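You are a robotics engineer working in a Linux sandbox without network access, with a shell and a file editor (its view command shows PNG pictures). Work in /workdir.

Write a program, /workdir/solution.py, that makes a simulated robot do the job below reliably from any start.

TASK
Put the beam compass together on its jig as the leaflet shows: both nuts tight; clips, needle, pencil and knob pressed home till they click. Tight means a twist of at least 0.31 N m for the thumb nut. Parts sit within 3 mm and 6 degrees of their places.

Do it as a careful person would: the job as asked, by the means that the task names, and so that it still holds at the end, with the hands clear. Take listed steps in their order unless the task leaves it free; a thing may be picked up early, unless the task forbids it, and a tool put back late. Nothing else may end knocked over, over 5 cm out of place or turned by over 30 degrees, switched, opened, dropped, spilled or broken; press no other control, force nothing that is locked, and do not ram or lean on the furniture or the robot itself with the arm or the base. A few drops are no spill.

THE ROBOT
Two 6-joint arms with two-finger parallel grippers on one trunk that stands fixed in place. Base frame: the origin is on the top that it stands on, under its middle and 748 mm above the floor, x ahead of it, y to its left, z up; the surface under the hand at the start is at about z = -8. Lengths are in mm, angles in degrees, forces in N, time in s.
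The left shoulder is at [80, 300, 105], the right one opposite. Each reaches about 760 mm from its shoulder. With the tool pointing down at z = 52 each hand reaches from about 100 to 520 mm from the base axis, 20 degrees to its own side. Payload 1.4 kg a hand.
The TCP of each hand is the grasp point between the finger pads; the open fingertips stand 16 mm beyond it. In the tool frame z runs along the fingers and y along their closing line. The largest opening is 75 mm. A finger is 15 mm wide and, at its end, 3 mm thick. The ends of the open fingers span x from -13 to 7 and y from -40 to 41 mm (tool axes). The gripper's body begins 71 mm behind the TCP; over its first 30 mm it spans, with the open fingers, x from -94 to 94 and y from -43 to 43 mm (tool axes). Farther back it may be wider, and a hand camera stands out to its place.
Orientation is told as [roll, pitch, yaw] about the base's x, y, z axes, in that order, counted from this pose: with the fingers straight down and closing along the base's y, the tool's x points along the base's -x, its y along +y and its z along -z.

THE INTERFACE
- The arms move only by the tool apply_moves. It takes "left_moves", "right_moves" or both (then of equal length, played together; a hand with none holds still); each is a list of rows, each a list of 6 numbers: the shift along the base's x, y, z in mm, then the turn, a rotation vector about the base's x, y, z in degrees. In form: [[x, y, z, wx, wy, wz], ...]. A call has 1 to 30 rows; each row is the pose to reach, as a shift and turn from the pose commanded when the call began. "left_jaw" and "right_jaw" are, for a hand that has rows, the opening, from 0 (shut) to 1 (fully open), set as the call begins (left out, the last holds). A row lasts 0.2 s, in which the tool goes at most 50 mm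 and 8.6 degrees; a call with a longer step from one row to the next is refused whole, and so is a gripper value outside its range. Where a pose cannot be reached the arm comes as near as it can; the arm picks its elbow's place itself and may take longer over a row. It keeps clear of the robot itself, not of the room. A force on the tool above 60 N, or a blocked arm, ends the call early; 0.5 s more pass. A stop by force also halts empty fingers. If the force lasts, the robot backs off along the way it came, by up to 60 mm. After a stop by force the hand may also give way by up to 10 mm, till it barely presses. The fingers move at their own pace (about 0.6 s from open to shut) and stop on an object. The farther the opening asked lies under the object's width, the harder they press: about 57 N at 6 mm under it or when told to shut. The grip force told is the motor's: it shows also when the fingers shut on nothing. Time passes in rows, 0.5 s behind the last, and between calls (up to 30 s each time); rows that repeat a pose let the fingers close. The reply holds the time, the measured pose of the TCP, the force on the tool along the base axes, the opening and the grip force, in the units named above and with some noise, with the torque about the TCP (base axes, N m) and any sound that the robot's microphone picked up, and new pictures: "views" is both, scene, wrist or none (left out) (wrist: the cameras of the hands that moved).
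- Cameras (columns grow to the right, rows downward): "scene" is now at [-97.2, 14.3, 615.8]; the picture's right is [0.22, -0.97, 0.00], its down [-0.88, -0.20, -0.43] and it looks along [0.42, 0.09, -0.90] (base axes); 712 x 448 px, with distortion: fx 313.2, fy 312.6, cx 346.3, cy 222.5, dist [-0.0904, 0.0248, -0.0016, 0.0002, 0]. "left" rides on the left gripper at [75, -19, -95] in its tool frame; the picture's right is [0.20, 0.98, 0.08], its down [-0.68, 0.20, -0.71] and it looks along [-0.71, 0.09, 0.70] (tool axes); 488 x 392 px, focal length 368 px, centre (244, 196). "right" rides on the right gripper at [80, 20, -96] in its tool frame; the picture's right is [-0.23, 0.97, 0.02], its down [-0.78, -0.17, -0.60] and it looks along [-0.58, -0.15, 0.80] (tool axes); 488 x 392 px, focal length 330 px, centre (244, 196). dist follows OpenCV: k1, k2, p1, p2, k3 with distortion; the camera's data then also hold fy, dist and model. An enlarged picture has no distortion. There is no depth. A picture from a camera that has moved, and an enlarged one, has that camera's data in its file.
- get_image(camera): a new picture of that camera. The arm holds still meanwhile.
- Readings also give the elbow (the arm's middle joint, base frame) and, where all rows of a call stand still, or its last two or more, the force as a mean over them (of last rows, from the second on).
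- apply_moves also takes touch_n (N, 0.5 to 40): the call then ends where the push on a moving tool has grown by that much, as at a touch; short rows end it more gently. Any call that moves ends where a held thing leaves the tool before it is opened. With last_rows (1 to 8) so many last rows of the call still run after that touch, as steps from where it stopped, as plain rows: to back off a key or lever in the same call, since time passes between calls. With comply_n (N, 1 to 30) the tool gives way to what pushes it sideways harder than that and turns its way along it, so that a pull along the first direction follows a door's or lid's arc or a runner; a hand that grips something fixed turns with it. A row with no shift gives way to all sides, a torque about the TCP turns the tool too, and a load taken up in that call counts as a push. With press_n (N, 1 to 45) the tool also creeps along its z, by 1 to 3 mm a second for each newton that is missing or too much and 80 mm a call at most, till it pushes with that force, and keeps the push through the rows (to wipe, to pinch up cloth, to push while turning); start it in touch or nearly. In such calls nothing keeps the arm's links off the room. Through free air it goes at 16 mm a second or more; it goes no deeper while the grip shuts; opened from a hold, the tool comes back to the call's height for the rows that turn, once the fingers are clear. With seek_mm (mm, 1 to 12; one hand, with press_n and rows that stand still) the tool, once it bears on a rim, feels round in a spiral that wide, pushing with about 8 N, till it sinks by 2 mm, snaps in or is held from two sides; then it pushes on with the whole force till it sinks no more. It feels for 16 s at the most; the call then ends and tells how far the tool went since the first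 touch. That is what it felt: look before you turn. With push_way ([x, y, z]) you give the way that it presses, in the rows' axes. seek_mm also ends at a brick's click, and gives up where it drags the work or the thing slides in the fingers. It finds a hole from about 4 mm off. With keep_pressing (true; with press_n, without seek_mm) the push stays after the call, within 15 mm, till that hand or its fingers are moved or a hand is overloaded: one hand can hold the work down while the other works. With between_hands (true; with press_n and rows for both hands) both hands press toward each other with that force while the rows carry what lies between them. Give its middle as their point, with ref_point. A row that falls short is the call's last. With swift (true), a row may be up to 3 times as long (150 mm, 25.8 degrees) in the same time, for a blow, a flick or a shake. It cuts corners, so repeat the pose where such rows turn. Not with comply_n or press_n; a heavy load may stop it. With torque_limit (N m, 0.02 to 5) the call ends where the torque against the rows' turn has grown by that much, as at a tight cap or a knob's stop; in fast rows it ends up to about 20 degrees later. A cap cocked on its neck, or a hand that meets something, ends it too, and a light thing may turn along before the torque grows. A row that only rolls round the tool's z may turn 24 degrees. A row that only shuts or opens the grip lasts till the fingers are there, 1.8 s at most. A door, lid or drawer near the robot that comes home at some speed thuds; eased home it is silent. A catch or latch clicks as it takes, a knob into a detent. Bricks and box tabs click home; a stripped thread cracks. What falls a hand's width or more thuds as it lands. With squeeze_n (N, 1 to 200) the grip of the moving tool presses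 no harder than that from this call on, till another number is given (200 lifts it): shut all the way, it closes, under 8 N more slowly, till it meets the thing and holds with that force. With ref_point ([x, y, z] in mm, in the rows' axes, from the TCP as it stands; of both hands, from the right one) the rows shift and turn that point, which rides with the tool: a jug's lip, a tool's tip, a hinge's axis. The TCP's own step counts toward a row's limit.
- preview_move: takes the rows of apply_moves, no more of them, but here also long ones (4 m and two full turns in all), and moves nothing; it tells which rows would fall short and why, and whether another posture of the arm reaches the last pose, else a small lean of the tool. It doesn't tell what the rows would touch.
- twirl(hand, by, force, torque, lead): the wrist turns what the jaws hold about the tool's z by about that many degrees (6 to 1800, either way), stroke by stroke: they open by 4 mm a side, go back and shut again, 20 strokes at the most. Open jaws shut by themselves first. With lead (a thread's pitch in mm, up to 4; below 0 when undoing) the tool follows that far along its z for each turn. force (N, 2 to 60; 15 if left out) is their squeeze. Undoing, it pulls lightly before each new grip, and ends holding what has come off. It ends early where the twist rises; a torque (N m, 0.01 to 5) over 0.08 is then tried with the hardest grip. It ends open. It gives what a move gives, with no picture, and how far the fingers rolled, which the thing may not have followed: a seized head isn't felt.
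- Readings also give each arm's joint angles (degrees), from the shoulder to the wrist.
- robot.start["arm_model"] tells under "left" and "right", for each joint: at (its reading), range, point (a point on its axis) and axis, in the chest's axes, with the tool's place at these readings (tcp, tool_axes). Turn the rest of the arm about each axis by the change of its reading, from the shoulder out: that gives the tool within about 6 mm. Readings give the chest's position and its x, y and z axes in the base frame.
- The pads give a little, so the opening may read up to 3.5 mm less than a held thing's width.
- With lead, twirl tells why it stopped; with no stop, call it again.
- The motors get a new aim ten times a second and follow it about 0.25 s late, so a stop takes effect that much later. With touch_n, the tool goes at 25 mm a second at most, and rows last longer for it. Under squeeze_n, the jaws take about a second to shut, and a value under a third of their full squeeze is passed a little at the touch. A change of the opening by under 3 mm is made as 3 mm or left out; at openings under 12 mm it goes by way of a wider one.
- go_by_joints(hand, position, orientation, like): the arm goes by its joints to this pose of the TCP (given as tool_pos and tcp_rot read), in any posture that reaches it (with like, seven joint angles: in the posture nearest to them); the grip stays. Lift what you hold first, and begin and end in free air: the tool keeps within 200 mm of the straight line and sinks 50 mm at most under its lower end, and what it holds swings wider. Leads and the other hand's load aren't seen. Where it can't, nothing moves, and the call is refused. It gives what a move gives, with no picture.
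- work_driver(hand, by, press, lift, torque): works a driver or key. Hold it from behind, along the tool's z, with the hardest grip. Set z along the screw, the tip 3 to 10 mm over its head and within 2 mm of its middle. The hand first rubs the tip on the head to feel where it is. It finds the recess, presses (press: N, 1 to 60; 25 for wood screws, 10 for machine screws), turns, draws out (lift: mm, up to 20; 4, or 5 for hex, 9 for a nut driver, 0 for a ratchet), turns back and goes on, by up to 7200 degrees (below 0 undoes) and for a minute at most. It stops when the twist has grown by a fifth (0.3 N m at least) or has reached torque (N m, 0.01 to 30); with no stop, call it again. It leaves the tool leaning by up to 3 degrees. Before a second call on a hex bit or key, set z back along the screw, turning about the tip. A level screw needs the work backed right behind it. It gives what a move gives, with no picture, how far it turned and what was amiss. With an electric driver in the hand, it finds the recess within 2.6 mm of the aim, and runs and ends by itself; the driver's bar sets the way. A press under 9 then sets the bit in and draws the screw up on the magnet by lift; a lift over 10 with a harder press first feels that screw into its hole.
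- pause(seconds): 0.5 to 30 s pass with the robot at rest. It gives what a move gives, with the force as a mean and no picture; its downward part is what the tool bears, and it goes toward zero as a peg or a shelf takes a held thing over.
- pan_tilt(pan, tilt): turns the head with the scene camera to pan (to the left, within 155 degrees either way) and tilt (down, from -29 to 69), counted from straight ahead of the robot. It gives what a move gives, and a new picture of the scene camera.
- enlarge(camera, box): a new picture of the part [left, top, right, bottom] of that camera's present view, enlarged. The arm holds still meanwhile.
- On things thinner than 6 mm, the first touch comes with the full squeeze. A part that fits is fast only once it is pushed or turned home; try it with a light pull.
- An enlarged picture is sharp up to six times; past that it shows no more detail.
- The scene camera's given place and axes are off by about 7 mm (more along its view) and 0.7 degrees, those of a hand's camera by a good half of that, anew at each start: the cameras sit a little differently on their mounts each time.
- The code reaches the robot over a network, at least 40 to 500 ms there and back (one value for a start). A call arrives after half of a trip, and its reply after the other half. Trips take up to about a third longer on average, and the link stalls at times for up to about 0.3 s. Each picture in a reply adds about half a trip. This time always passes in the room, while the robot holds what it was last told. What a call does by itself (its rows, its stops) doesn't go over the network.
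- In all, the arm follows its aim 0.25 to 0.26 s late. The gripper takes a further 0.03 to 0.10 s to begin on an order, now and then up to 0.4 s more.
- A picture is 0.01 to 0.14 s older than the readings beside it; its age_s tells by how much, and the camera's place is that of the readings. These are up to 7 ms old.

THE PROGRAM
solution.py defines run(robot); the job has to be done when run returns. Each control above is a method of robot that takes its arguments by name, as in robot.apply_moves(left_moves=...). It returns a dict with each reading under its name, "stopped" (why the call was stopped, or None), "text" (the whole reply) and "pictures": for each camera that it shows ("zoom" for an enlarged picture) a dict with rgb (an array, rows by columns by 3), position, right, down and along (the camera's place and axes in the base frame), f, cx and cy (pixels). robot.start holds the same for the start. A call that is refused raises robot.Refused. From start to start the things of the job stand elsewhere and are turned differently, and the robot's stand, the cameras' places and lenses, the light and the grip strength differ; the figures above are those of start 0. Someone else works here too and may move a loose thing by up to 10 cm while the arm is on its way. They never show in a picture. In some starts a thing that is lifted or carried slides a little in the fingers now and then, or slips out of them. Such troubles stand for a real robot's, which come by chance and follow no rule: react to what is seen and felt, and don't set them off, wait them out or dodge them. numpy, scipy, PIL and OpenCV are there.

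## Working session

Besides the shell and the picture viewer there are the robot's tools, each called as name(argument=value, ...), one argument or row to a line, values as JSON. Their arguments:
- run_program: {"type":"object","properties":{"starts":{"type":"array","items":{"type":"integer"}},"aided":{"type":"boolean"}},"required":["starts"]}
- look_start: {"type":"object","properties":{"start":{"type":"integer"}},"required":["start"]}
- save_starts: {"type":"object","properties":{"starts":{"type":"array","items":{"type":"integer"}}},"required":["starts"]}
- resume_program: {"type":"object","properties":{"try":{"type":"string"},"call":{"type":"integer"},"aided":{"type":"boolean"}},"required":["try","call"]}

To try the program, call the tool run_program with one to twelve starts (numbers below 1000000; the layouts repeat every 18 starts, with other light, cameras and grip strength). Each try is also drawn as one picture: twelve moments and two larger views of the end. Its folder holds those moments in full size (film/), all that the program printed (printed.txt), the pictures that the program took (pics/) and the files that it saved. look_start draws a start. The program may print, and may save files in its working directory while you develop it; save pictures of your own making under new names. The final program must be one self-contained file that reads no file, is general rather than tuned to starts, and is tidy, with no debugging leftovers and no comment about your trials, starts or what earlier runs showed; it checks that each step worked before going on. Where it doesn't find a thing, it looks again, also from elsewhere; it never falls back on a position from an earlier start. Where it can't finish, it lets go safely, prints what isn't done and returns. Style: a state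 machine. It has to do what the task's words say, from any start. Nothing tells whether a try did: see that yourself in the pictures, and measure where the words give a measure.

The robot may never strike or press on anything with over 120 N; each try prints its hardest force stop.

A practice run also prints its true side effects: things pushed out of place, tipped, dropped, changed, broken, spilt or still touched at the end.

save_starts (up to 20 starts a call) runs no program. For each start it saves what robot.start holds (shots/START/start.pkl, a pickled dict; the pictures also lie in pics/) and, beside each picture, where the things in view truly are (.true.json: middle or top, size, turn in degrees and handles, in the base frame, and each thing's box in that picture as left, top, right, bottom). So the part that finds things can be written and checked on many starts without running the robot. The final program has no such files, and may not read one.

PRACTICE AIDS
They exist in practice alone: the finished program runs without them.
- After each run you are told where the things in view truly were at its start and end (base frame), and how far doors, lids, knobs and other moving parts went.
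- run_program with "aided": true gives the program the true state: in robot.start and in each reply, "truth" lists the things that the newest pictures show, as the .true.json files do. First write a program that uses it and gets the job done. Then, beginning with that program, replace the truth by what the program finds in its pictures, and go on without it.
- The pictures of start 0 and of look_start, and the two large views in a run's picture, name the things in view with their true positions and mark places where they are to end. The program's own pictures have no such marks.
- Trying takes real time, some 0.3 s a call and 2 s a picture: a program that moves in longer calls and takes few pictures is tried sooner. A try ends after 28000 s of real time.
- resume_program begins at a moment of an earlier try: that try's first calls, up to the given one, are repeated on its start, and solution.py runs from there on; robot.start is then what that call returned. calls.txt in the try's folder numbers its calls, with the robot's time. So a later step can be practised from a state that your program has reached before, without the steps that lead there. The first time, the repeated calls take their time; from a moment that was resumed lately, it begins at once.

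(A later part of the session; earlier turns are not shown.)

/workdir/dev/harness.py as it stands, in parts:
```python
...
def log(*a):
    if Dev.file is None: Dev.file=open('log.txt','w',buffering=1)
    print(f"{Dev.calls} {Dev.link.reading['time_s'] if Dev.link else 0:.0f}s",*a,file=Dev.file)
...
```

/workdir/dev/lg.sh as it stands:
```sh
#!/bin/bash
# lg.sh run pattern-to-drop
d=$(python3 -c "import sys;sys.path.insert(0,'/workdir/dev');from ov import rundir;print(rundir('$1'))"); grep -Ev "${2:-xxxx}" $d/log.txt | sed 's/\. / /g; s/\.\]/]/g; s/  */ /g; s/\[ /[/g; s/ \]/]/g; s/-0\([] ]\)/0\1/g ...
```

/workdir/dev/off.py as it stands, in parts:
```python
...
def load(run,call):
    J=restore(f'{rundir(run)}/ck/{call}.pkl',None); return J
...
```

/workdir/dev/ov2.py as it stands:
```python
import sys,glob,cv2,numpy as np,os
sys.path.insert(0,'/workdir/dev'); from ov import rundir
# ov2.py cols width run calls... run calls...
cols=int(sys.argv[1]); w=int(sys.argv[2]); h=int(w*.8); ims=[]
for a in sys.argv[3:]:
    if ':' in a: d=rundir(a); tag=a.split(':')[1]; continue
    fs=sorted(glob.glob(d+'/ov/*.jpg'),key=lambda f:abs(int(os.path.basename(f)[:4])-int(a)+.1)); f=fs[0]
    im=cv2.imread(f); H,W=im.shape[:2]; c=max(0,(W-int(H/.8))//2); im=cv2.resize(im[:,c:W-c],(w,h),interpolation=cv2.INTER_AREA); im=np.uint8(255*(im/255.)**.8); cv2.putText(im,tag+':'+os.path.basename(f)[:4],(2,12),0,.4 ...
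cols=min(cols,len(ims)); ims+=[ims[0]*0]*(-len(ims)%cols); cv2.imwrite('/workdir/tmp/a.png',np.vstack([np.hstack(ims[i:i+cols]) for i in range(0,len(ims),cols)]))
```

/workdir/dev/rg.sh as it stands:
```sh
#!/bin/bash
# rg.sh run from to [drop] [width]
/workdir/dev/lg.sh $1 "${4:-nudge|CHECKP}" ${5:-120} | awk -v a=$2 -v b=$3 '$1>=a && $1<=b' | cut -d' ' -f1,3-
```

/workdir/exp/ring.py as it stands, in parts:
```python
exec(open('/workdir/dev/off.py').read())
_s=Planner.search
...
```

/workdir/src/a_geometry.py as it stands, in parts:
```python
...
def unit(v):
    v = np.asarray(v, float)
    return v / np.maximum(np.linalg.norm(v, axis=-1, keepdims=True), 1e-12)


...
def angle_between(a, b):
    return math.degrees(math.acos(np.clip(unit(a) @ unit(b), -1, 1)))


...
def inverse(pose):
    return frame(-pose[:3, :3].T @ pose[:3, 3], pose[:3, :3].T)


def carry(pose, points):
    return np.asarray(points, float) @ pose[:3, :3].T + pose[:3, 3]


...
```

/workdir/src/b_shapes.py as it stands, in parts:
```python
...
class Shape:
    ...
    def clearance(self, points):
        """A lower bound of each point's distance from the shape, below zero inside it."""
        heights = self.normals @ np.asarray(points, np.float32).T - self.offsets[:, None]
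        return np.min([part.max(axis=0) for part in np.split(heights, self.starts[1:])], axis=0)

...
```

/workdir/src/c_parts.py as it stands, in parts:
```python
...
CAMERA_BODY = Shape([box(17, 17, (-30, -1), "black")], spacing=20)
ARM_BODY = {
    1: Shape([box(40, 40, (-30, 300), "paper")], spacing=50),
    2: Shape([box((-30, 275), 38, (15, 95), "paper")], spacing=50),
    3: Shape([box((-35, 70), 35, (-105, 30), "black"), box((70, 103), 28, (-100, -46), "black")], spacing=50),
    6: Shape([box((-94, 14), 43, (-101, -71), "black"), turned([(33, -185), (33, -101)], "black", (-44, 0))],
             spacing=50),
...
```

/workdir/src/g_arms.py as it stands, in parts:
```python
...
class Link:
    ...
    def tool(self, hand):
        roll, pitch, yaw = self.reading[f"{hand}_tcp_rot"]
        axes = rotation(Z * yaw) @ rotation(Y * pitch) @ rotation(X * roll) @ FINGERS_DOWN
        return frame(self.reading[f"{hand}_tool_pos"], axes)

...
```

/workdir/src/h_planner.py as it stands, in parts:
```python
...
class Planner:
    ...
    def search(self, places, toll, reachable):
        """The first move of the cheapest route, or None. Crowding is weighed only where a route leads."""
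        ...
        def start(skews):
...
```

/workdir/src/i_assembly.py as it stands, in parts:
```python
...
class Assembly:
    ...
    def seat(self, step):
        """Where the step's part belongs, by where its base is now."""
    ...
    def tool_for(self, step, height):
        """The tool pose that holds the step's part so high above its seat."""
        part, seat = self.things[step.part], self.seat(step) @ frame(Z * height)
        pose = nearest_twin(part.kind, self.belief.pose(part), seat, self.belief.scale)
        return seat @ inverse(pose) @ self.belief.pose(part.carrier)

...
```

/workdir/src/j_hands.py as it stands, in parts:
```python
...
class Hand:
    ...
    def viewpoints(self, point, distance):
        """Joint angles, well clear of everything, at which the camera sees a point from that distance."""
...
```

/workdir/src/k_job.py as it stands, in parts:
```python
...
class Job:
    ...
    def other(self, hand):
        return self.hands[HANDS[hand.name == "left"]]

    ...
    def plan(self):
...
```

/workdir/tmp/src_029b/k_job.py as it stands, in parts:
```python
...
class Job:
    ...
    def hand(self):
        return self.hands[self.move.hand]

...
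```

```bash
cd /workdir && python3 dev/ov2.py 4 420 062:289 1104 1106 1108 1111 1115 1117 1119 1122; dev/rg.sh 061:271 1137 1185 'nudge|CHECKP|push|board|see left jig|see scene jig' 130 | head -70
```

```text
1137 see left knob True [0.66 e0.73 b0.79 c0.82 sh0.82 su7] [0.69 e0.76 b0.83 c0.77 sh0.75 su0] d 1.7mm 3.4deg
1138 see left needle True [0.80 e0.82 b0.82 c1.00 sh0.39 su7] d 1.1mm 0.2deg
1138 see left knob True [0.78 e0.82 b0.85 c0.88 sh0.82 su0] d 0.0mm 0.1deg
1139 see scene needle True [0.65 e0.76 b0.83 c0.67 sh0.76 su3] [0.65 e0.77 b0.84 c0.63 sh0.83 su0] d 0.2mm 0.1deg
1139 see scene knob None d 0.0mm 0.0deg
1141 see scene needle False [0.45 e0.57 b0.70 c0.42 sh0.48 su0] [0.47 e0.59 b0.73 c0.43 sh0.49 su0] d 0.0mm 0.0deg
1141 see scene knob None d 0.0mm 0.0deg
1142 see left needle True [0.80 e0.84 b0.85 c0.93 sh0.42 su3] d 0.5mm 0.1deg
1142 see left knob True [0.68 e0.71 b0.73 c0.90 sh0.82 su1] d 0.1mm 0.4deg
1142 miss [-0.25 -0.49 -0.31 1.15 0.34 0] F [0.9 -1.2 -0.3]
1142 aim 1 1.0
1143 dip 12.0 7.0 [-5.8 -0.9 1.6]
1144 see left needle True [0.83 e0.84 b0.84 c1.00 sh0.32 su4] d 0.7mm 0.2deg
1144 see left knob True [0.68 e0.72 b0.76 c0.86 sh0.61 su0] d 0.2mm 0.2deg
1145 dip 8.4 0.5 [-6.2 -0.8 1.6]
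1146 see left needle True [0.65 e0.67 b0.67 c1.00 sh0.33 su7] [0.85 e0.87 b0.87 c1.00 sh0.34 su4] d 2.1mm 1.5deg
1146 see left knob True [0.69 e0.73 b0.75 c0.87 sh0.62 su1] d 0.2mm 0.3deg
1147 dip -4.5 -5.0 [1.8 0.6 2.4]
1148 see scene needle False [0.07 e0.11 b0.15 c0.23 sh0.49 su0] [0.17 e0.21 b0.23 c0.68 sh0.36 su5] d 0.0mm 0.0deg
1148 see scene knob None d 0.0mm 0.0deg
1149 see left needle False [0.11 e0.16 b0.17 c0.88 sh0.42 su14] [0.24 e0.29 b0.30 c0.92 sh0.43 su14] d 0.0mm 0.0deg
1149 see left knob True [0.70 e0.73 b0.75 c0.91 sh0.82 su2] d 0.3mm 0.4deg
1149 miss [0 -1.47 -2.79 1.02 0.07 0] F [1.8 0.6 2.4]
1151 see left needle False [0.16 e0.19 b0.20 c0.88 sh0.42 su7] [0.29 e0.35 b0.37 c0.83 sh0.39 su11] d 0.0mm 0.0deg
1151 see left knob True [0.70 e0.74 b0.75 c0.88 sh0.81 su1] d 0.1mm 0.1deg
1151 miss [-0.19 -0.92 1.86 0.13 -0.14 0] F [-0.4 -0.9 -0.1]
1153 see left needle False [0.09 e0.14 b0.15 c0.90 sh0.40 su15] [0.32 e0.42 b0.43 c0.96 sh0.27 su33] d 0.0mm 0.0deg
1153 see left knob True [0.72 e0.74 b0.75 c0.95 sh0.82 su0] d 0.0mm 0.3deg
1153 miss [0.59 0.09 -1.96 1.09 -0.14 0] F [-0.2 0.1 -0.2]
1155 see left needle False [0.12 e0.20 b0.20 c0.89 sh0.40 su22] [0.30 e0.32 b0.32 c0.97 sh0.42 su3] d 0.0mm 0.0deg
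1155 see left knob True [0.67 e0.70 b0.73 c0.89 sh0.82 su0] d 0.0mm 0.2deg
1155 miss [0.28 0.08 -1.46 0.94 0.08 0] F [0.8 -2 -0.6]
1155 aim 4 0.7
1156 dip 10.7 6.3 [-1.4 -0.6 0.2]
1157 see left needle False [0.17 e0.28 b0.28 c0.93 sh0.33 su32] [0.37 e0.44 b0.46 c0.84 sh0.35 su13] d 0.0mm 0.0deg
1157 see left knob True [0.71 e0.75 b0.79 c0.86 sh0.68 su0] d 0.1mm 0.2deg
1157 INSERT knob [-0.4 0 8.1 -1.6 -0.4 0]
1159 see left needle False [0.13 e0.22 b0.22 c0.96 sh0.30 su28] [0.42 e0.51 b0.53 c0.84 sh0.34 su20] d 0.0mm 0.0deg
1159 see left knob True [0.55 e0.62 b0.67 c0.71 sh0.67 su1] [0.54 e0.62 b0.68 c0.69 sh0.68 su0] d 0.2mm 0.4deg
1161 PLACE knob [0 -0.1 4.4 -0.1 0.3 0]
1162 see left needle None [0.18 e0.23 b0.24 c0.73 sh0.28 su8] [0.52 e0.63 b0.63 c0.99 sh0.39 su36] d 0.0mm 0.0deg
1162 see left knob False [0.08 e0.11 b0.14 c0.43 sh1.00 su4] [0.15 e0.21 b0.27 c0.39 sh0.88 su9] d 0.0mm 0.0deg
1163 see scene needle False [0.08 e0.10 b0.14 c0.33 sh0.44 su1] [0.23 e0.30 b0.32 c0.65 sh0.36 su9] d 0.0mm 0.0deg
1163 see scene knob False [0.21 e0.25 b0.26 c0.83 sh0.43 su11] [0.22 e0.25 b0.25 c0.84 sh0.42 su2] d 0.0mm 0.0deg
1164 see left needle None [0.18 e0.23 b0.25 c0.72 sh0.29 su10] [0.36 e0.49 b0.50 c0.81 sh0.35 su32] d 0.0mm 0.0deg
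1164 see left knob False [0.07 e0.14 b0.14 c0.49 sh1.00 su13] [0.09 e0.16 b0.23 c0.37 sh0.94 su18] d 0.0mm 0.0deg
1165 see scene needle False [0.07 e0.14 b0.19 c0.28 sh0.50 su9] [0.22 e0.29 b0.31 c0.69 sh0.40 su11] d 0.0mm 0.0deg
1165 see scene knob False [0.17 e0.20 b0.20 c0.82 sh0.41 su5] [0.17 e0.20 b0.20 c0.66 sh0.31 su0] d 0.0mm 0.0deg
1165 TROUBLE verify the knob is not where it should be
1172 see scene needle head False [0.25 e0.42 b0.52 c0.64 sh0.42 su38] [0.39 e0.47 b0.58 c0.63 sh0.40 su5] d 0.0mm 0.0deg
1172 see scene nut 1 True [0.53 e0.62 b0.64 c0.69 sh0.76 su5] [0.53 e0.62 b0.63 c0.69 sh0.75 su3] d 6.9mm 8.8deg
1172 tipped [-0.2 -6.9 0.9 8.6 -1.3 0]
1173 see scene pencil head False [0.45 e0.53 b0.55 c0.93 sh0.39 su21] [0.58 e0.65 b0.66 c0.96 sh0.38 su22] d 0.0mm 0.0deg
1173 see scene nut 2 True [0.79 e0.85 b0.90 c0.86 sh0.71 su5] d 6.6mm 8.9deg
1173 tipped [-0.3 -6.5 0.9 8.8 0.6 0]
1176 miss [-0.67 0.37 0.4 -0.21 -0.2 0.09] F [1.1 1 1.3]
1176 aim 1 0.4
1178 miss [-0.75 -0.12 2.36 -0.2 -0.19 0.08] F [-0.9 0.6 0.7]
1180 miss [0.04 0.75 0.72 -0.13 0.02 0.09] F [0.5 0.2 0.5]
1180 aim 2 0.5
1185 STOOD UP left 0.8
```

View /workdir/tmp/a.png

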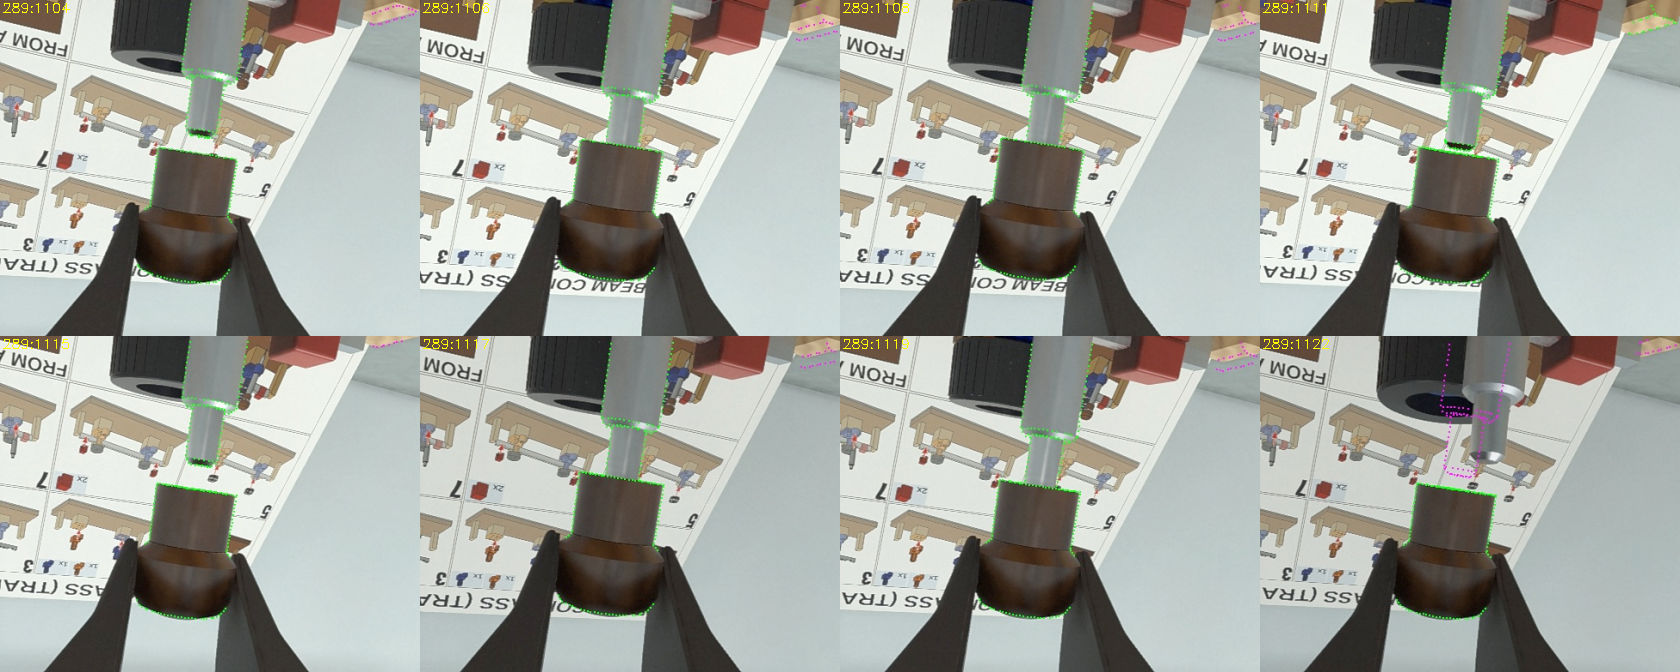

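```bash
cd /workdir && cat > exp/knobs.py <<'EOF'
import glob,re,collections,sys
want=sys.argv[1]
rows=[]
for f in sorted(glob.glob('runs/04[0-9]*/log.txt')+glob.glob('runs/05[0-9]*/log.txt')+glob.glob('runs/06*/log.txt')):
    part=None; plan=None
    for l in open(f):
        m=re.match(r'(\d+) \S+ PLAN (.*) (left|right) insert cost (\S+) open \S+ lean (\d+)/(\d+)',l)
        if m: plan=m
        m=re.match(r'(\d+) \S+ CHECKPOINT insert (.*) cpu',l)
        if m and m[2].startswith(want) and 'head' not in m[2]: part,seq,c,dips=m[2],'',m[1],0; continue
        if part:
            m=re.match(r'\d+ \S+ +see scene '+part+r' (True|False|None)',l)
            if m: seq+=m[1][0]
            if re.search(r' dip \d',l): dips+=1; seq+='|'
            if 'INSERT' in l or 'TROUBLE' in l:
                if plan: rows.append((int(plan[6]),f[5:17],'L%d'%(int(re.search(r'start(\d+)',f)[1])%18),c,plan[3],plan[4],'dips',dips,seq[:30],'TROUBLE' if 'TROUBLE' in l else l.split(part)[-1].strip()))
                part=None
for r in sorted(rows):
    if want=='knob' or r[7]>1: print(*r)
print(len(rows), 'lean>45:',sum(r[0]>45 for r in rows))
EOF
python3 exp/knobs.py knob | sed 's/  */ /g'; for p in needle pencil clip; do echo == $p; python3 exp/knobs.py $p | sed 's/  */ /g'; done
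```

```text
37 062_start289 L1 1656 left 4.1 dips 1 TT| [ 0.1 0.1 3.2 -2.2 -1.6 0. ]
42 061_start266 L14 1328 left 4.2 dips 1 TT| [ 0.5 -0.2 3. -3.6 -0. -0. ]
43 046_start149 L5 1343 right 4.4 dips 8 NN||N||N||N|| TROUBLE
43 062_start291 L3 1120 right 4.8 dips 1 TT| [-0.2 0.4 4.1 -0.6 -1.1 -0. ]
44 041_start147 L3 1763 left 4.6 dips 1 TT| [ 0.4 -0.2 3.9 -1.9 -0.3 0. ]
44 062_start282 L12 1147 right 4.7 dips 1 NN| [ 0.3 0.3 3.1 0.3 -2.1 0. ]
44 062_start287 L17 1111 left 4.8 dips 3 NN||N| [0.5 0.5 4.5 0.4 1.7 0. ]
45 042_start153 L9 1279 right 4.9 dips 1 NN| [-1.4 0.8 6.1 0.8 -0.7 0. ]
45 046_start149 L5 1437 right 5.4 dips 5 TT||T||T| [ 0.2 -0.5 4.2 -0.6 -1.2 0. ]
46 061_start267 L15 1364 right 5.4 dips 4 NN||N|| [-0.4 0.9 1.7 2. -3. -0. ]
46 061_start271 L1 1259 left 5.1 dips 1 TT| [-0.3 0.3 3.9 -0.5 -1.3 0. ]
51 062_start283 L13 1048 left 5.8 dips 1 NN| [-0.1 0.3 2.9 -1.3 1.8 -0. ]
52 042_start148 L4 1117 right 7.1 dips 3 NN||N| [-0.3 -0. 1.8 -0.1 -1.1 -0. ]
53 053_start221 L5 1297 right 7.3 dips 1 TT| [-0.1 -0.4 2.4 -1.3 -0.7 -0. ]
53 061_start262 L10 1387 right 7.5 dips 3 NN||N| [-0.1 -0. 6. -0.4 -0.5 -0. ]
53 061_start267 L15 1175 left 6.9 dips 7 NN||N||N||N| [ 1.5 -0.2 4.9 0.9 2.5 0. ]
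53 062_start286 L16 1155 right 6.2 dips 1 NN| [ 0. 0.7 7.2 1.1 -2. 0. ]
54 040_start146 L2 1086 right 6.3 dips 3 NN||N| [ 0.1 0.1 5.3 -0.8 -1.2 0. ]
54 062_start285 L15 1167 left 7.0 dips 1 NN| [ 0.3 0.1 6.7 -1.1 1.6 -0. ]
56 041_start151 L7 1545 right 6.7 dips 3 NN||N| [-0.3 -0.1 5.1 1. -2.3 0. ]
58 042_start153 L9 1148 left 8.2 dips 5 NN||N||N| [ 0.7 1.7 8. -1.6 1.3 0. ]
60 041_start150 L6 1176 right 9.2 dips 1 TT| [-0.2 0.1 4.4 -2. 0.7 -0. ]
60 044_start154 L10 1531 left 8.1 dips 1 TT| [ 0. 0. 4. -3.4 -0. -0. ]
60 053_start226 L10 1174 left 8.1 dips 1 TT| [ 0.1 0.1 2.4 -3.5 0. 0. ]
61 043_start156 L12 1278 right 7.9 dips 1 TT| [-0.2 0.2 4.2 -0.1 -0.5 0. ]
61 053_start230 L14 1282 left 8.8 dips 1 TT| [ 0.1 0.1 4.1 -2.8 0.7 0. ]
61 055_start227 L11 1099 right 8.8 dips 1 TT| [-0.2 -0.2 5.1 -0.2 -0.9 -0. ]
61 061_start265 L13 1115 left 8.3 dips 1 NN| [-0.1 0.3 5.6 0.8 3.4 0. ]
61 062_start284 L14 1415 left 9.0 dips 1 TT| [-0.1 0.1 5. -1.8 1.4 -0. ]
61 062_start289 L1 1091 left 11.6 dips 5 NN||N||N| [-1. 3.2 4.8 -0.5 0.1 0. ]
61 062_start290 L2 1072 right 8.2 dips 1 TT| [-0.7 -0.2 3.6 0.1 -0.9 -0. ]
63 061_start263 L11 1215 right 9.3 dips 1 TT| [-0.3 0.2 4.6 -1.4 -0.9 0. ]
63 061_start271 L1 1137 left 11.5 dips 3 NN||N| [-0.4 0. 8.1 -1.6 -0.4 -0. ]
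64 061_start268 L16 1175 right 8.5 dips 1 NN| [-0.3 0.7 6.6 -1.3 0.1 0. ]
66 042_start152 L8 1163 left 10.1 dips 1 TT| [ 0.3 0.4 5. 0.5 2.3 -0. ]
66 061_start270 L0 1184 right 12.8 dips 3 NN||N| [-1. 0.6 7.9 -0.1 -0.5 -0. ]
68 040_start137 L11 1135 right 11.5 dips 1 TT| [-0.2 -0. 4.4 -0.8 -1.2 0. ]
68 040_start142 L16 1062 right 10.4 dips 1 NN| [-0.1 0. 4.7 1. -2.3 -0. ]
71 040_start144 L0 1136 right 12.3 dips 1 TT| [-0. -0.1 7.8 -1.4 -0.5 -0. ]
71 062_start288 L0 1119 right 13.9 dips 1 NN| [-0.2 0.3 5. -0.3 -1.5 0. ]
75 040_start139 L13 1596 right 14.7 dips 9 TT||T||T||T||T| [ 0.5 0. 4.7 -0.5 -1.7 -0. ]
41 lean>45: 32
== needle
23 041_start147 L3 1494 right 3.0 dips 2 NN|| [ 0.8 -0.3 42.8 -1. -0.9 -0. ]
27 041_start150 L6 969 left 3.8 dips 2 TT|| [-0.5 2.6 45.8 -2.5 0.3 -0. ]
31 062_start291 L3 897 right 3.0 dips 2 TTT|| [ 0.2 -0.6 26.2 -0.8 -1.2 -0. ]
38 042_start158 L14 155 left 10.9 dips 3 TT||T| [-0.8 -0.4 42. 0.2 2.5 -0. ]
45 062_start284 L14 118 left 16.3 dips 2 TTN|| [ 0.1 0.1 24.2 -0.6 1.3 0. ]
60 lean>45: 2
== pencil
8 061_start262 L10 115 right 0.1 dips 3 TTT||T| [ 0. -0.4 21.8 -2.8 -0.9 0. ]
15 053_start221 L5 111 right 1.7 dips 2 TTT|| [-0.1 -0.2 21.6 -5.5 -1.2 0. ]
15 061_start270 L0 163 right 0.7 dips 2 TTT|| [ 0.5 -1.2 25.3 -4.4 -2.6 0. ]
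16 056_start239 L5 120 right 1.5 dips 2 TTT|| [-0.2 -0. 23.3 -5.2 -1.1 -0. ]
50 lean>45: 3
== clip
57 061_start262 L10 734 right 12.6 dips 8 TT||T||T||T|| TROUBLE
108 lean>45: 33
```

```bash
cd /workdir && dev/rg.sh 061:267 1205 1400 'nudge|CHECKP|push|board| jig ' 110 | grep -vE "^12[3-9]|^13[0-5]" | head -80; dev/lg.sh 061:267 xxx 140 | grep -E "TROUBLE|STOOD|PLAN knob"; cat runs/061_start267/printed.txt runs/061_start271/printed.txt
```

```text
1205 see scene needle None d 0.0mm 0.0deg
1205 see scene knob None d 0.0mm 0.0deg
1206 see left needle True [0.78 e0.82 b0.83 c0.89 sh0.42 su0] d 0.3mm 0.1deg
1206 see left knob True [0.83 e0.83 b0.83 c1.00 sh0.78 su0] d 0.0mm 0.1deg
1206 miss [-0.53 -4.67 -1.79 -4.06 -4.64 -0.01] F [-0.3 -3.7 -0.4]
1208 see left needle None d 0.0mm 0.0deg
1208 see left knob True [0.76 e0.76 b0.76 c1.00 sh0.77 su0] d 0.0mm 0.1deg
1208 miss [0.85 0.7 -2.4 -1.4 -1.43 -0.01] F [0 -2.1 -1.4]
1210 see left needle None d 0.0mm 0.0deg
1210 see left knob True [0.78 e0.78 b0.78 c0.99 sh0.77 su0] d 0.0mm 0.1deg
1210 miss [0.73 0.61 -1.11 -1.62 -1.05 -0.01] F [0.8 -1 0.2]
1212 see left needle None d 0.0mm 0.0deg
1212 see left knob True [0.80 e0.80 b0.81 c0.98 sh0.77 su0] d 0.0mm 0.1deg
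1212 miss [0.74 0.13 -0.35 -1.83 -1.05 -0.01] F [-0.5 -2.6 -0.1]
1214 see left needle None d 0.0mm 0.0deg
1214 see left knob True [0.83 e0.83 b0.84 c0.98 sh0.77 su0] d 0.0mm 0.0deg
1214 miss [-0.82 -0.2 -0.24 -1.98 -0.46 -0.01] F [0.6 -0.2 -0.1]
1216 see left needle None d 0.0mm 0.0deg
1216 see left knob True [0.84 e0.85 b0.85 c0.98 sh0.77 su0] d 0.0mm 0.0deg
1216 miss [0.49 0.11 0.04 -2.01 -0.4 -0.01] F [0.4 -1.4 -0.8]
1218 see left needle None d 0.0mm 0.0deg
1218 see left knob True [0.85 e0.86 b0.86 c0.98 sh0.77 su0] d 0.0mm 0.0deg
1218 miss [0.24 0.02 -0.18 -1.88 -0.9 -0.01] F [0.6 -2.1 -0.6]
1218 aim 7 0.9
1219 dip 11.9 4.4 [-1.6 3.2 3.7]
1220 see left needle True [0.72 e0.82 b0.85 c0.74 sh0.11 su5] d 0.5mm 0.2deg
1220 see left knob True [0.78 e0.79 b0.80 c0.98 sh0.77 su0] d 0.1mm 0.2deg
1221 dip 9.8 -0.2 [-2.6 3.9 2.5]
1222 see left needle True [0.50 e0.59 b0.61 c0.75 sh0.21 su9] [0.83 e0.91 b0.93 c0.83 sh0.25 su7] d 2.4m
1222 see left knob True [0.83 e0.83 b0.83 c1.00 sh0.77 su0] d 0.1mm 0.2deg
1223 dip -4.5 -3.9 [0.7 -1.3 -0.7]
1224 see scene needle None d 0.0mm 0.0deg
1224 see scene knob None d 0.0mm 0.0deg
1225 see left needle None [0.23 e0.30 b0.33 c0.50 sh0.27 su2] [0.39 e0.52 b0.53 c0.80 sh1.00 su30] d 0.0
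1225 see left knob True [0.80 e0.83 b0.84 c0.93 sh0.77 su0] d 0.1mm 0.2deg
1225 miss [-0.05 -1.14 -1.99 -4.69 -5.48 -0.01] F [0.7 -1.3 -0.7]
1227 see left needle None [0.24 e0.27 b0.29 c0.81 sh0.16 su5] [0.32 e0.37 b0.38 c0.78 sh0.54 su5] d 0.0m
1227 see left knob True [0.88 e0.90 b0.91 c0.96 sh0.77 su0] d 0.0mm 0.1deg
1227 miss [-0.22 0.73 0.85 -0.92 -0.34 -0.01] F [-1.6 -3 0.2]
1229 see left needle None [0.26 e0.29 b0.31 c0.82 sh0.17 su5] [0.31 e0.35 b0.36 c0.76 sh0.54 su3] d 0.0m
1229 see left knob True [0.87 e0.90 b0.91 c0.92 sh0.77 su0] d 0.0mm 0.0deg
1229 miss [-0.28 -0.14 -0.13 -1.31 -0.69 -0.01] F [-0.1 0.2 0.5]
1229 aim 3 0.7
1360 see right knob True [0.83 e0.86 b0.87 c0.92 sh0.75 su1] d 0.2mm 1.2deg
1361 PLAN knob right insert cost 5.4 open 0 lean 34/46 cpu 0.3
1364 see right knob True [0.81 e0.82 b0.83 c0.97 sh0.79 su1] d 0.7mm 1.0deg
1365 see right needle None d 0.0mm 0.0deg
1365 see right knob True [0.80 e0.82 b0.84 c0.95 sh0.78 su0] d 0.1mm 0.2deg
1366 see scene needle None d 0.0mm 0.0deg
1366 see scene knob None d 0.0mm 0.0deg
1368 see scene needle None d 0.0mm 0.0deg
1368 see scene knob None d 0.0mm 0.0deg
1369 see right needle None d 0.0mm 0.0deg
1369 see right knob True [0.82 e0.83 b0.84 c0.97 sh0.77 su0] d 0.1mm 0.2deg
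1369 miss [-0.1 -0.68 1.89 0.02 0.38 0.01] F [0 2 0]
1371 see right needle None d 0.0mm 0.0deg
1371 see right knob True [0.84 e0.85 b0.86 c0.97 sh0.76 su0] d 0.0mm 0.1deg
1371 miss [-0.13 -0.4 1.07 0.14 0.2 0.01] F [0.8 -2.4 -0.7]
1371 aim 2 0.9
1372 dip 13.1 7.3 [-1.1 0.9 2.6]
1373 see right needle None d 0.0mm 0.0deg
1373 see right knob True [0.87 e0.88 b0.88 c0.98 sh0.76 su0] d 0.1mm 0.1deg
1374 dip 8.1 0.6 [-0.8 -4.5 0.5]
1375 see right needle None d 0.0mm 0.0deg
1375 see right knob True [0.84 e0.85 b0.85 c0.99 sh0.76 su0] d 0.0mm 0.1deg
1376 dip -4.5 -4.2 [-0.2 4 0.7]
1377 see scene needle None d 0.0mm 0.0deg
1377 see scene knob None d 0.0mm 0.0deg
1378 see right needle None d 0.0mm 0.0deg
1378 see right knob True [0.85 e0.85 b0.86 c0.99 sh0.76 su0] d 0.0mm 0.2deg
1378 miss [0.32 -1.36 -2.49 -1.72 2.26 0.01] F [-0.2 4 0.7]
1380 see right needle None d 0.0mm 0.0deg
1380 see right knob True [0.85 e0.86 b0.86 c0.98 sh0.76 su0] d 0.0mm 0.1deg
1380 miss [0.21 -0.01 1.19 -1.28 0.3 0.01] F [-0.4 4.1 1.1]
1380 aim 2 0.6
1381 dip 13.2 8.2 [-0.2 -1.7 2.6]
1382 see right needle None d 0.0mm 0.0deg
1382 see right knob True [0.86 e0.86 b0.87 c0.98 sh0.77 su0] d 0.0mm 0.2deg
1383 dip 7.4 8.4 [-1.2 0.3 0.9]
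1384 see right needle None d 0.0mm 0.0deg
1100 1901s PLAN knob right set_down cost 18.6 open 45 lean 8/13 cpu 15.4
1104 1901s PLAN knob right set_down cost 16.7 open 45 lean 8/13 cpu 9.4
1133 1945s PLAN knob right set_down cost 15.9 open 0 lean 8/12 cpu 3.6
1155 1987s PLAN knob left insert cost 8.0 open 45 lean 26/53 cpu 1.3
1157 1987s PLAN knob left insert cost 8.0 open 45 lean 26/53 cpu 0.5
1173 2009s PLAN knob left insert cost 6.9 open 0 lean 26/53 cpu 0.3
1239 2093s TROUBLE verify the knob is not where it should be
1260 2139s STOOD UP left 0.6
1290 2176s PLAN knob left set_down cost 28.3 open 49 lean 30/29 cpu 9.6
1292 2176s PLAN knob left set_down cost 24.2 open 45 lean 23/29 cpu 7.8
1308 2206s PLAN knob left set_down cost 22.6 open 0 lean 23/28 cpu 2.4
1335 2258s PLAN knob right insert cost 7.5 open 45 lean 33/45 cpu 1.3
1337 2258s PLAN knob right insert cost 7.2 open 45 lean 33/45 cpu 0.5
1361 2286s PLAN knob right insert cost 5.4 open 0 lean 34/46 cpu 0.3
1401 2346s PLAN knob right insert cost 15.0 open 26 lean 23/0 cpu 1.0
1425 2384s PLAN knob left insert cost 1.8 open 45 lean 23/0 cpu 1.0
VERIFY: the knob is not where it should be
The compass is assembled.
BRACE: the right hand does not get into place
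VERIFY: the knob is not where it should be
The compass is assembled.
```

```bash
cd /workdir && dev/rg.sh 062:289 1656 1675 'nudge|CHECKP|push|board' 110 | head -40; dev/rg.sh 046:149 1437 1475 'nudge|CHECKP|push|board| jig ' 110 | head -50
```

```text
1656 see left knob True [0.63 e0.72 b0.82 c0.70 sh0.78 su0] [0.63 e0.72 b0.82 c0.69 sh0.77 su0] d 0.2mm 
1657 see left jig True [0.67 e0.67 b0.67 c1.00 sh0.03 su1] d 0.9mm 0.2deg
1657 see left needle True [0.86 e0.89 b0.89 c1.00 sh0.26 su7] d 1.0mm 0.6deg
1657 see left knob True [0.62 e0.70 b0.78 c0.71 sh0.77 su0] [0.63 e0.71 b0.80 c0.70 sh0.78 su0] d 0.1mm 
1658 see scene jig True [0.80 e0.83 b0.83 c0.93 sh0.20 su0] d 0.0mm 0.0deg
1658 see scene needle True [0.73 e0.78 b0.79 c0.88 sh0.88 su2] d 0.5mm 0.2deg
1658 see scene knob True [0.90 e0.92 b0.93 c0.94 sh0.38 su1] d 0.3mm 0.4deg
1660 see scene jig True [0.79 e0.82 b0.83 c0.91 sh0.18 su0] d 0.0mm 0.0deg
1660 see scene needle True [0.71 e0.76 b0.77 c0.85 sh0.74 su0] d 0.1mm 0.1deg
1660 see scene knob True [0.81 e0.81 b0.82 c0.99 sh0.26 su1] d 0.7mm 0.2deg
1661 see left jig True [0.84 e0.85 b0.85 c1.00 sh0.07 su1] d 0.6mm 0.1deg
1661 see left needle True [0.83 e0.84 b0.84 c1.00 sh0.41 su1] d 0.4mm 0.1deg
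1661 see left knob True [0.62 e0.69 b0.77 c0.73 sh0.77 su1] [0.62 e0.69 b0.77 c0.74 sh0.78 su0] d 0.1mm 
1661 miss [-0.23 0.84 0.09 0.89 0.46 0] F [1.2 -0.6 -0.1]
1663 see left jig True [0.85 e0.85 b0.85 c1.00 sh0.07 su1] d 0.4mm 0.0deg
1663 see left needle True [0.84 e0.84 b0.84 c1.00 sh0.40 su0] d 0.1mm 0.0deg
1663 see left knob True [0.61 e0.68 b0.77 c0.74 sh0.77 su0] [0.64 e0.71 b0.80 c0.74 sh0.77 su0] d 0.0mm 
1663 miss [0.2 -0.62 -0.67 0.79 0.51 0] F [1 -0.5 1.7]
1665 see left jig True [0.85 e0.85 b0.85 c1.00 sh0.07 su0] d 0.1mm 0.0deg
1665 see left needle True [0.85 e0.85 b0.85 c1.00 sh0.40 su0] d 0.1mm 0.0deg
1665 see left knob True [0.63 e0.70 b0.78 c0.75 sh0.77 su0] [0.63 e0.70 b0.77 c0.75 sh0.77 su0] d 0.1mm 
1665 miss [0.19 -0.63 -0.63 0.75 0.5 0] F [2.4 -0.7 0.5]
1667 see left jig True [0.85 e0.85 b0.85 c1.00 sh0.06 su0] d 0.0mm 0.0deg
1667 see left needle True [0.86 e0.86 b0.86 c1.00 sh0.42 su0] d 0.0mm 0.0deg
1667 see left knob True [0.60 e0.68 b0.76 c0.73 sh0.77 su0] [0.62 e0.69 b0.78 c0.73 sh0.77 su0] d 0.0mm 
1667 miss [0.16 -0.53 0.11 0.57 0.49 0] F [1.3 0 1.3]
1669 see left jig True [0.85 e0.85 b0.85 c1.00 sh0.06 su0] d 0.0mm 0.0deg
1669 see left needle True [0.86 e0.86 b0.86 c1.00 sh0.42 su0] d 0.0mm 0.0deg
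1669 see left knob True [0.62 e0.69 b0.78 c0.73 sh0.77 su0] [0.64 e0.72 b0.80 c0.74 sh0.77 su0] d 0.0mm 
1669 miss [0.16 -0.53 0.11 0.55 0.52 0] F [0.9 0 0.4]
1671 see left jig True [0.85 e0.85 b0.85 c1.00 sh0.07 su2] d 0.7mm 0.1deg
1671 see left needle True [0.84 e0.84 b0.84 c1.00 sh0.41 su0] d 0.0mm 0.0deg
1671 see left knob True [0.63 e0.70 b0.78 c0.75 sh0.77 su0] [0.62 e0.69 b0.76 c0.75 sh0.76 su0] d 0.0mm 
1671 miss [-0.03 0.23 -0.26 0.73 0.55 0] F [1.2 -0.2 1.4]
1671 aim 6 0.5
1672 dip 11.9 12.6 [-1.1 0.6 0.6]
1673 see left jig True [0.86 e0.86 b0.86 c1.00 sh0.07 su0] d 0.4mm 0.1deg
1673 see left needle True [0.88 e0.88 b0.88 c1.00 sh0.25 su0] d 0.1mm 0.0deg
1673 see left knob True [0.68 e0.77 b0.87 c0.73 sh0.77 su2] d 0.1mm 0.7deg
1673 INSERT knob [0.1 0.1 3.2 -2.2 -1.6 0]
1437 see right knob True [0.76 e0.84 b0.94 c0.78 sh0.63 su1] d 0.7mm 1.2deg
1439 see right needle None d 0.0mm 0.0deg
1439 see right knob True [0.77 e0.84 b0.93 c0.79 sh0.63 su0] d 0.1mm 0.1deg
1440 see scene needle True [0.68 e0.76 b0.79 c0.74 sh0.82 su0] d 0.5mm 0.1deg
1440 see scene knob True [0.88 e0.90 b0.90 c1.00 sh0.60 su5] d 0.7mm 0.4deg
1442 see scene needle True [0.65 e0.73 b0.75 c0.74 sh0.64 su0] [0.65 e0.72 b0.75 c0.74 sh0.65 su0] d 0.0
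1442 see scene knob True [0.87 e0.87 b0.87 c0.99 sh0.59 su1] d 0.4mm 0.2deg
1443 see right needle None d 0.0mm 0.0deg
1443 see right knob True [0.78 e0.84 b0.90 c0.83 sh0.61 su0] d 0.0mm 0.1deg
1444 see left needle True [0.78 e0.79 b0.80 c1.00 sh0.46 su6] d 0.6mm 0.6deg
1444 see left knob True [0.74 e0.75 b0.75 c1.00 sh0.68 su5] d 0.4mm 0.4deg
1444 miss [-0.02 0.26 3.35 -0.03 0.67 0.01] F [2.6 1.3 0.4]
1446 see right needle None d 0.0mm 0.0deg
1446 see right knob True [0.76 e0.81 b0.87 c0.84 sh0.61 su0] d 0.0mm 0.0deg
1447 see left needle True [0.91 e0.91 b0.91 c1.00 sh0.36 su1] d 0.1mm 0.4deg
1447 see left knob True [0.75 e0.75 b0.75 c1.00 sh0.68 su2] d 0.3mm 0.2deg
1447 miss [-0.42 0.53 -2.22 -0.1 0.68 0.01] F [-2.5 -1.6 -1.5]
1449 see right needle None d 0.0mm 0.0deg
1449 see right knob True [0.70 e0.75 b0.82 c0.81 sh0.62 su0] d 0.0mm 0.0deg
1450 see left needle True [0.85 e0.85 b0.85 c1.00 sh0.37 su1] d 0.1mm 0.4deg
1450 see left knob True [0.75 e0.76 b0.76 c1.00 sh0.68 su2] d 0.1mm 0.1deg
1450 miss [0.28 -0.19 -1.62 -0.44 0.5 0.01] F [3.1 1.2 0.3]
1450 aim 3 0.8
1451 dip 10.4 5.1 [-2.1 -0.6 2.5]
1452 see right needle None d 0.0mm 0.0deg
1452 see right knob True [0.71 e0.77 b0.84 c0.81 sh0.62 su0] d 0.1mm 0.3deg
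1453 see left needle True [0.75 e0.80 b0.80 c1.00 sh0.19 su18] d 0.1mm 0.7deg
1453 see left knob True [0.75 e0.76 b0.76 c1.00 sh0.68 su5] d 0.5mm 0.6deg
1454 dip 8.1 0.6 [-0.9 -0.6 2.6]
1455 see right needle None d 0.0mm 0.0deg
1455 see right knob True [0.78 e0.84 b0.90 c0.85 sh0.62 su1] d 0.2mm 0.5deg
1456 see left needle True [0.62 e0.65 b0.65 c0.97 sh0.21 su8] [0.94 e0.95 b0.95 c1.00 sh0.22 su2] d 1.0m
1456 see left knob True [0.77 e0.78 b0.78 c1.00 sh0.69 su3] d 0.2mm 0.5deg
1457 dip -4.5 -7.2 [1.6 0.9 -0.2]
1458 see scene needle True [0.52 e0.61 b0.64 c0.72 sh0.61 su5] [0.65 e0.73 b0.76 c0.74 sh0.56 su1] d 0.9
1458 see scene knob True [0.88 e0.88 b0.88 c1.00 sh0.58 su0] d 0.3mm 0.1deg
1459 see right needle None d 0.0mm 0.0deg
1459 see right knob True [0.72 e0.80 b0.91 c0.76 sh0.63 su0] d 0.0mm 0.1deg
1460 see left needle True [0.79 e0.85 b0.85 c0.98 sh0.38 su15] d 1.2mm 0.8deg
1460 see left knob True [0.76 e0.77 b0.77 c1.00 sh0.68 su2] d 0.2mm 0.1deg
1460 miss [0.38 2.7 0.93 0.17 0.44 0.01] F [1.6 0.9 -0.2]
1462 see right needle None d 0.0mm 0.0deg
1462 see right knob True [0.69 e0.77 b0.86 c0.76 sh0.63 su1] d 0.1mm 0.1deg
1463 see left needle True [0.82 e0.83 b0.83 c1.00 sh0.44 su1] d 0.1mm 1.1deg
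1463 see left knob True [0.75 e0.76 b0.76 c1.00 sh0.68 su2] d 0.2mm 0.1deg
1463 miss [-0.5 -0.65 -2.9 -1.11 1.33 0.01] F [1.1 1.2 -0.4]
1465 see right needle None d 0.0mm 0.0deg
1465 see right knob True [0.69 e0.76 b0.84 c0.77 sh0.61 su0] d 0.0mm 0.0deg
1466 see left needle True [0.80 e0.81 b0.81 c0.98 sh0.48 su0] d 0.0mm 0.7deg
1466 see left knob True [0.74 e0.74 b0.74 c1.00 sh0.67 su1] d 0.2mm 0.0deg
```

```bash
cd /workdir && grep -n "ARM_BODY\|CAMERA_BODY" -A3 src/c_parts.py src/b_shapes.py | head -40; grep -n "def clearance" -A5 src/b_shapes.py; grep -n "def knob_shape" -A8 src/c_parts.py; grep -n "def needle_shape" -A8 src/c_parts.py; grep -n "def inverse" -A6 src/a_geometry.py; grep -n "def carry" -A4 src/a_geometry.py
cat > exp/hide.py <<'EOF'
exec(open('/workdir/dev/off.py').read())
import subprocess
rows=[l.split() for l in subprocess.run('cd /workdir; python3 exp/knobs.py knob',shell=True,capture_output=True,text=True).stdout.split('\n') if 'start' in l]
for r in rows:
    run=r[1].replace('_start',':')
    try: J=load(run,int(r[3]))
    except Exception as e: print(run,'no ck',type(e).__name__); continue
    s=J.step; tool=J.assembly.tool_for(s,s.depth+2); p=carry(J.assembly.seat(s),Z*s.depth); eye=J.eyes.mount['scene'][:3,3]
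    line=carry(inverse(tool),p+np.outer(np.arange(40,220,10),unit(eye-p)))
    g=ARM_BODY[6].clearance(line).min(); c=CAMERA_BODY.clearance(carry(inverse(J.eyes.mount[J.hand.name]),line)).min()
    cam=(tool@J.eyes.mount[J.hand.name])[:3,3]
    h=J.other(J.hand)
    print(run,r[2],r[4],'lean',r[0],r[8][:8].ljust(8),f'gap {g:.0f} cam {c:.0f} angle between views {angle_between(cam-p,eye-p):.0f} cam elev {90-angle_between(cam-p,Z):.0f}','helper views',[len(h.viewpoints(p,d)) for d in (240,320,400)])
EOF
python3 exp/hide.py
```

```text
src/c_parts.py:213:CAMERA_BODY = Shape([box(17, 17, (-30, -1), "black")], spacing=20)
src/c_parts.py:214:ARM_BODY = {
src/c_parts.py-215-    1: Shape([box(40, 40, (-30, 300), "paper")], spacing=50),
src/c_parts.py-216-    2: Shape([box((-30, 275), 38, (15, 95), "paper")], spacing=50),
src/c_parts.py-217-    3: Shape([box((-35, 70), 35, (-105, 30), "black"), box((70, 103), 28, (-100, -46), "black")], spacing=50),
104:    def clearance(self, points):
105-        """A lower bound of each point's distance from the shape, below zero inside it."""
106-        heights = self.normals @ np.asarray(points, np.float32).T - self.offsets[:, None]
107-        return np.min([part.max(axis=0) for part in np.split(heights, self.starts[1:])], axis=0)
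108-
109-    def hides(self, eye, points, grown=-0.1):
77:def knob_shape():
78-    return Shape([turned([(9.1, 0), (9.1, 12.9)], "brown"),
79-                  turned([(8.8, 12.9), (12, 16.1), (12, 24.2), (10, 27.8), (0.5, 29.5)], "brown", rounded=True)],
80-                 [(circle(4.7, 0), -Z)], spacing=0.8)
81-
82-
83-@dataclass
84-class Grip:
85-    """The jaws close along the axis on a point of a thing, and the fingertips reach so far beyond it.
67:def needle_shape():
68-    return Shape([turned([(0.2, 0), (1.1, 11)], "mirror"), turned([(1.1, 11), (3.5, 18.8), (3.5, 52.6)], "mirror"),
69-                  sleeve("steel"), turned([(3.5, 96.6), (3.5, 107.4), (2.3, 108.6)], "steel")], spacing=1)
70-
71-
72-def pencil_shape():
73-    return Shape([turned([(0.2, 0), (3.4, 18.8)], "mirror"), turned([(3.4, 18.8), (3.4, 52.6)], "purple"),
74-                  sleeve("brass"), turned([(3.4, 96.6), (3.4, 118.5)], "purple")], spacing=1)
75-
62:def inverse(pose):
63-    return frame(-pose[:3, :3].T @ pose[:3, 3], pose[:3, :3].T)
64-
65-
66-def carry(pose, points):
67-    return np.asarray(points, float) @ pose[:3, :3].T + pose[:3, 3]
68-
66:def carry(pose, points):
67-    return np.asarray(points, float) @ pose[:3, :3].T + pose[:3, 3]
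68-
69-
70-def moved(pose, shift=(0, 0, 0), turn=(0, 0, 0)):
062:289 L1 left lean 37 TT|      gap 8 cam 35 angle between views 29 cam elev 25 helper views [0, 0, 0]
061:266 L14 left lean 42 TT|      gap 60 cam 52 angle between views 40 cam elev 81 helper views [0, 3, 1]
046:149 no ck FileNotFoundError
062:291 L3 right lean 43 TT|      gap 53 cam 77 angle between views 48 cam elev 81 helper views [2, 2, 0]
041:147 no ck FileNotFoundError
062:282 L12 right lean 44 NN|      gap -6 cam 37 angle between views 25 cam elev 78 helper views [0, 0, 0]
062:287 L17 left lean 44 NN||N|   gap -10 cam 47 angle between views 30 cam elev 79 helper views [0, 0, 0]
042:153 no ck FileNotFoundError
046:149 no ck FileNotFoundError
061:267 L15 right lean 46 NN||N||  gap -10 cam 42 angle between views 27 cam elev 79 helper views [0, 0, 0]
061:271 L1 left lean 46 TT|      gap 46 cam 85 angle between views 52 cam elev 83 helper views [0, 0, 0]
062:283 L13 left lean 51 NN|      gap 2 cam 36 angle between views 23 cam elev 65 helper views [0, 0, 0]
042:148 no ck FileNotFoundError
053:221 L5 right lean 53 TT|      gap 58 cam 55 angle between views 41 cam elev 76 helper views [1, 0, 0]
061:262 L10 right lean 53 NN||N|   gap 4 cam 25 angle between views 22 cam elev 75 helper views [0, 0, 0]
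061:267 L15 left lean 53 NN||N||N gap -4 cam 40 angle between views 25 cam elev 76 helper views [0, 1, 0]
062:286 L16 right lean 53 NN|      gap 3 cam 29 angle between views 20 cam elev 68 helper views [0, 2, 0]
040:146 L2 right lean 54 NN||N|   gap -11 cam 57 angle between views 35 cam elev 65 helper views [0, 0, 0]
062:285 L15 left lean 54 NN|      gap -3 cam 38 angle between views 24 cam elev 74 helper views [0, 1, 0]
041:151 no ck FileNotFoundError
042:153 no ck FileNotFoundError
041:150 L6 right lean 60 TT|      gap 57 cam 86 angle between views 54 cam elev 70 helper views [3, 0, 0]
044:154 no ck FileNotFoundError
053:226 L10 left lean 60 TT|      gap 70 cam 68 angle between views 52 cam elev 69 helper views [3, 3, 2]
043:156 L12 right lean 61 TT|      gap 12 cam 19 angle between views 16 cam elev 62 helper views [0, 0, 0]
053:230 L14 left lean 61 TT|      gap 74 cam 71 angle between views 51 cam elev 69 helper views [8, 7, 1]
055:227 L11 right lean 61 TT|      gap 10 cam 20 angle between views 15 cam elev 61 helper views [0, 0, 0]
061:265 L13 left lean 61 NN|      gap 5 cam 25 angle between views 18 cam elev 64 helper views [0, 0, 0]
062:284 L14 left lean 61 TT|      gap 71 cam 87 angle between views 57 cam elev 64 helper views [1, 5, 0]
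062:289 L1 left lean 61 NN||N||N gap 5 cam 57 angle between views 49 cam elev 2 helper views [0, 0, 0]
062:290 L2 right lean 61 TT|      gap 10 cam 25 angle between views 19 cam elev 65 helper views [0, 0, 0]
061:263 L11 right lean 63 TT|      gap 70 cam 58 angle between views 44 cam elev 70 helper views [0, 0, 0]
061:271 L1 left lean 63 NN||N|   gap 4 cam 57 angle between views 50 cam elev 0 helper views [0, 0, 0]
061:268 L16 right lean 64 NN|      gap 13 cam 17 angle between views 14 cam elev 60 helper views [0, 1, 0]
042:152 no ck FileNotFoundError
061:270 L0 right lean 66 NN||N|   gap 4 cam 84 angle between views 60 cam elev -2 helper views [0, 0, 0]
040:137 L11 right lean 68 TT|      gap 82 cam 89 angle between views 58 cam elev 63 helper views [1, 0, 0]
040:142 no ck FileNotFoundError
040:144 L0 right lean 71 TT|      gap 17 cam 6 angle between views 9 cam elev 55 helper views [0, 0, 0]
062:288 L0 right lean 71 NN|      gap 5 cam 95 angle between views 67 cam elev -9 helper views [0, 0, 0]
040:139 L13 right lean 75 TT||T||T gap 7 cam 92 angle between views 69 cam elev -17 helper views [0, 1, 0]
```

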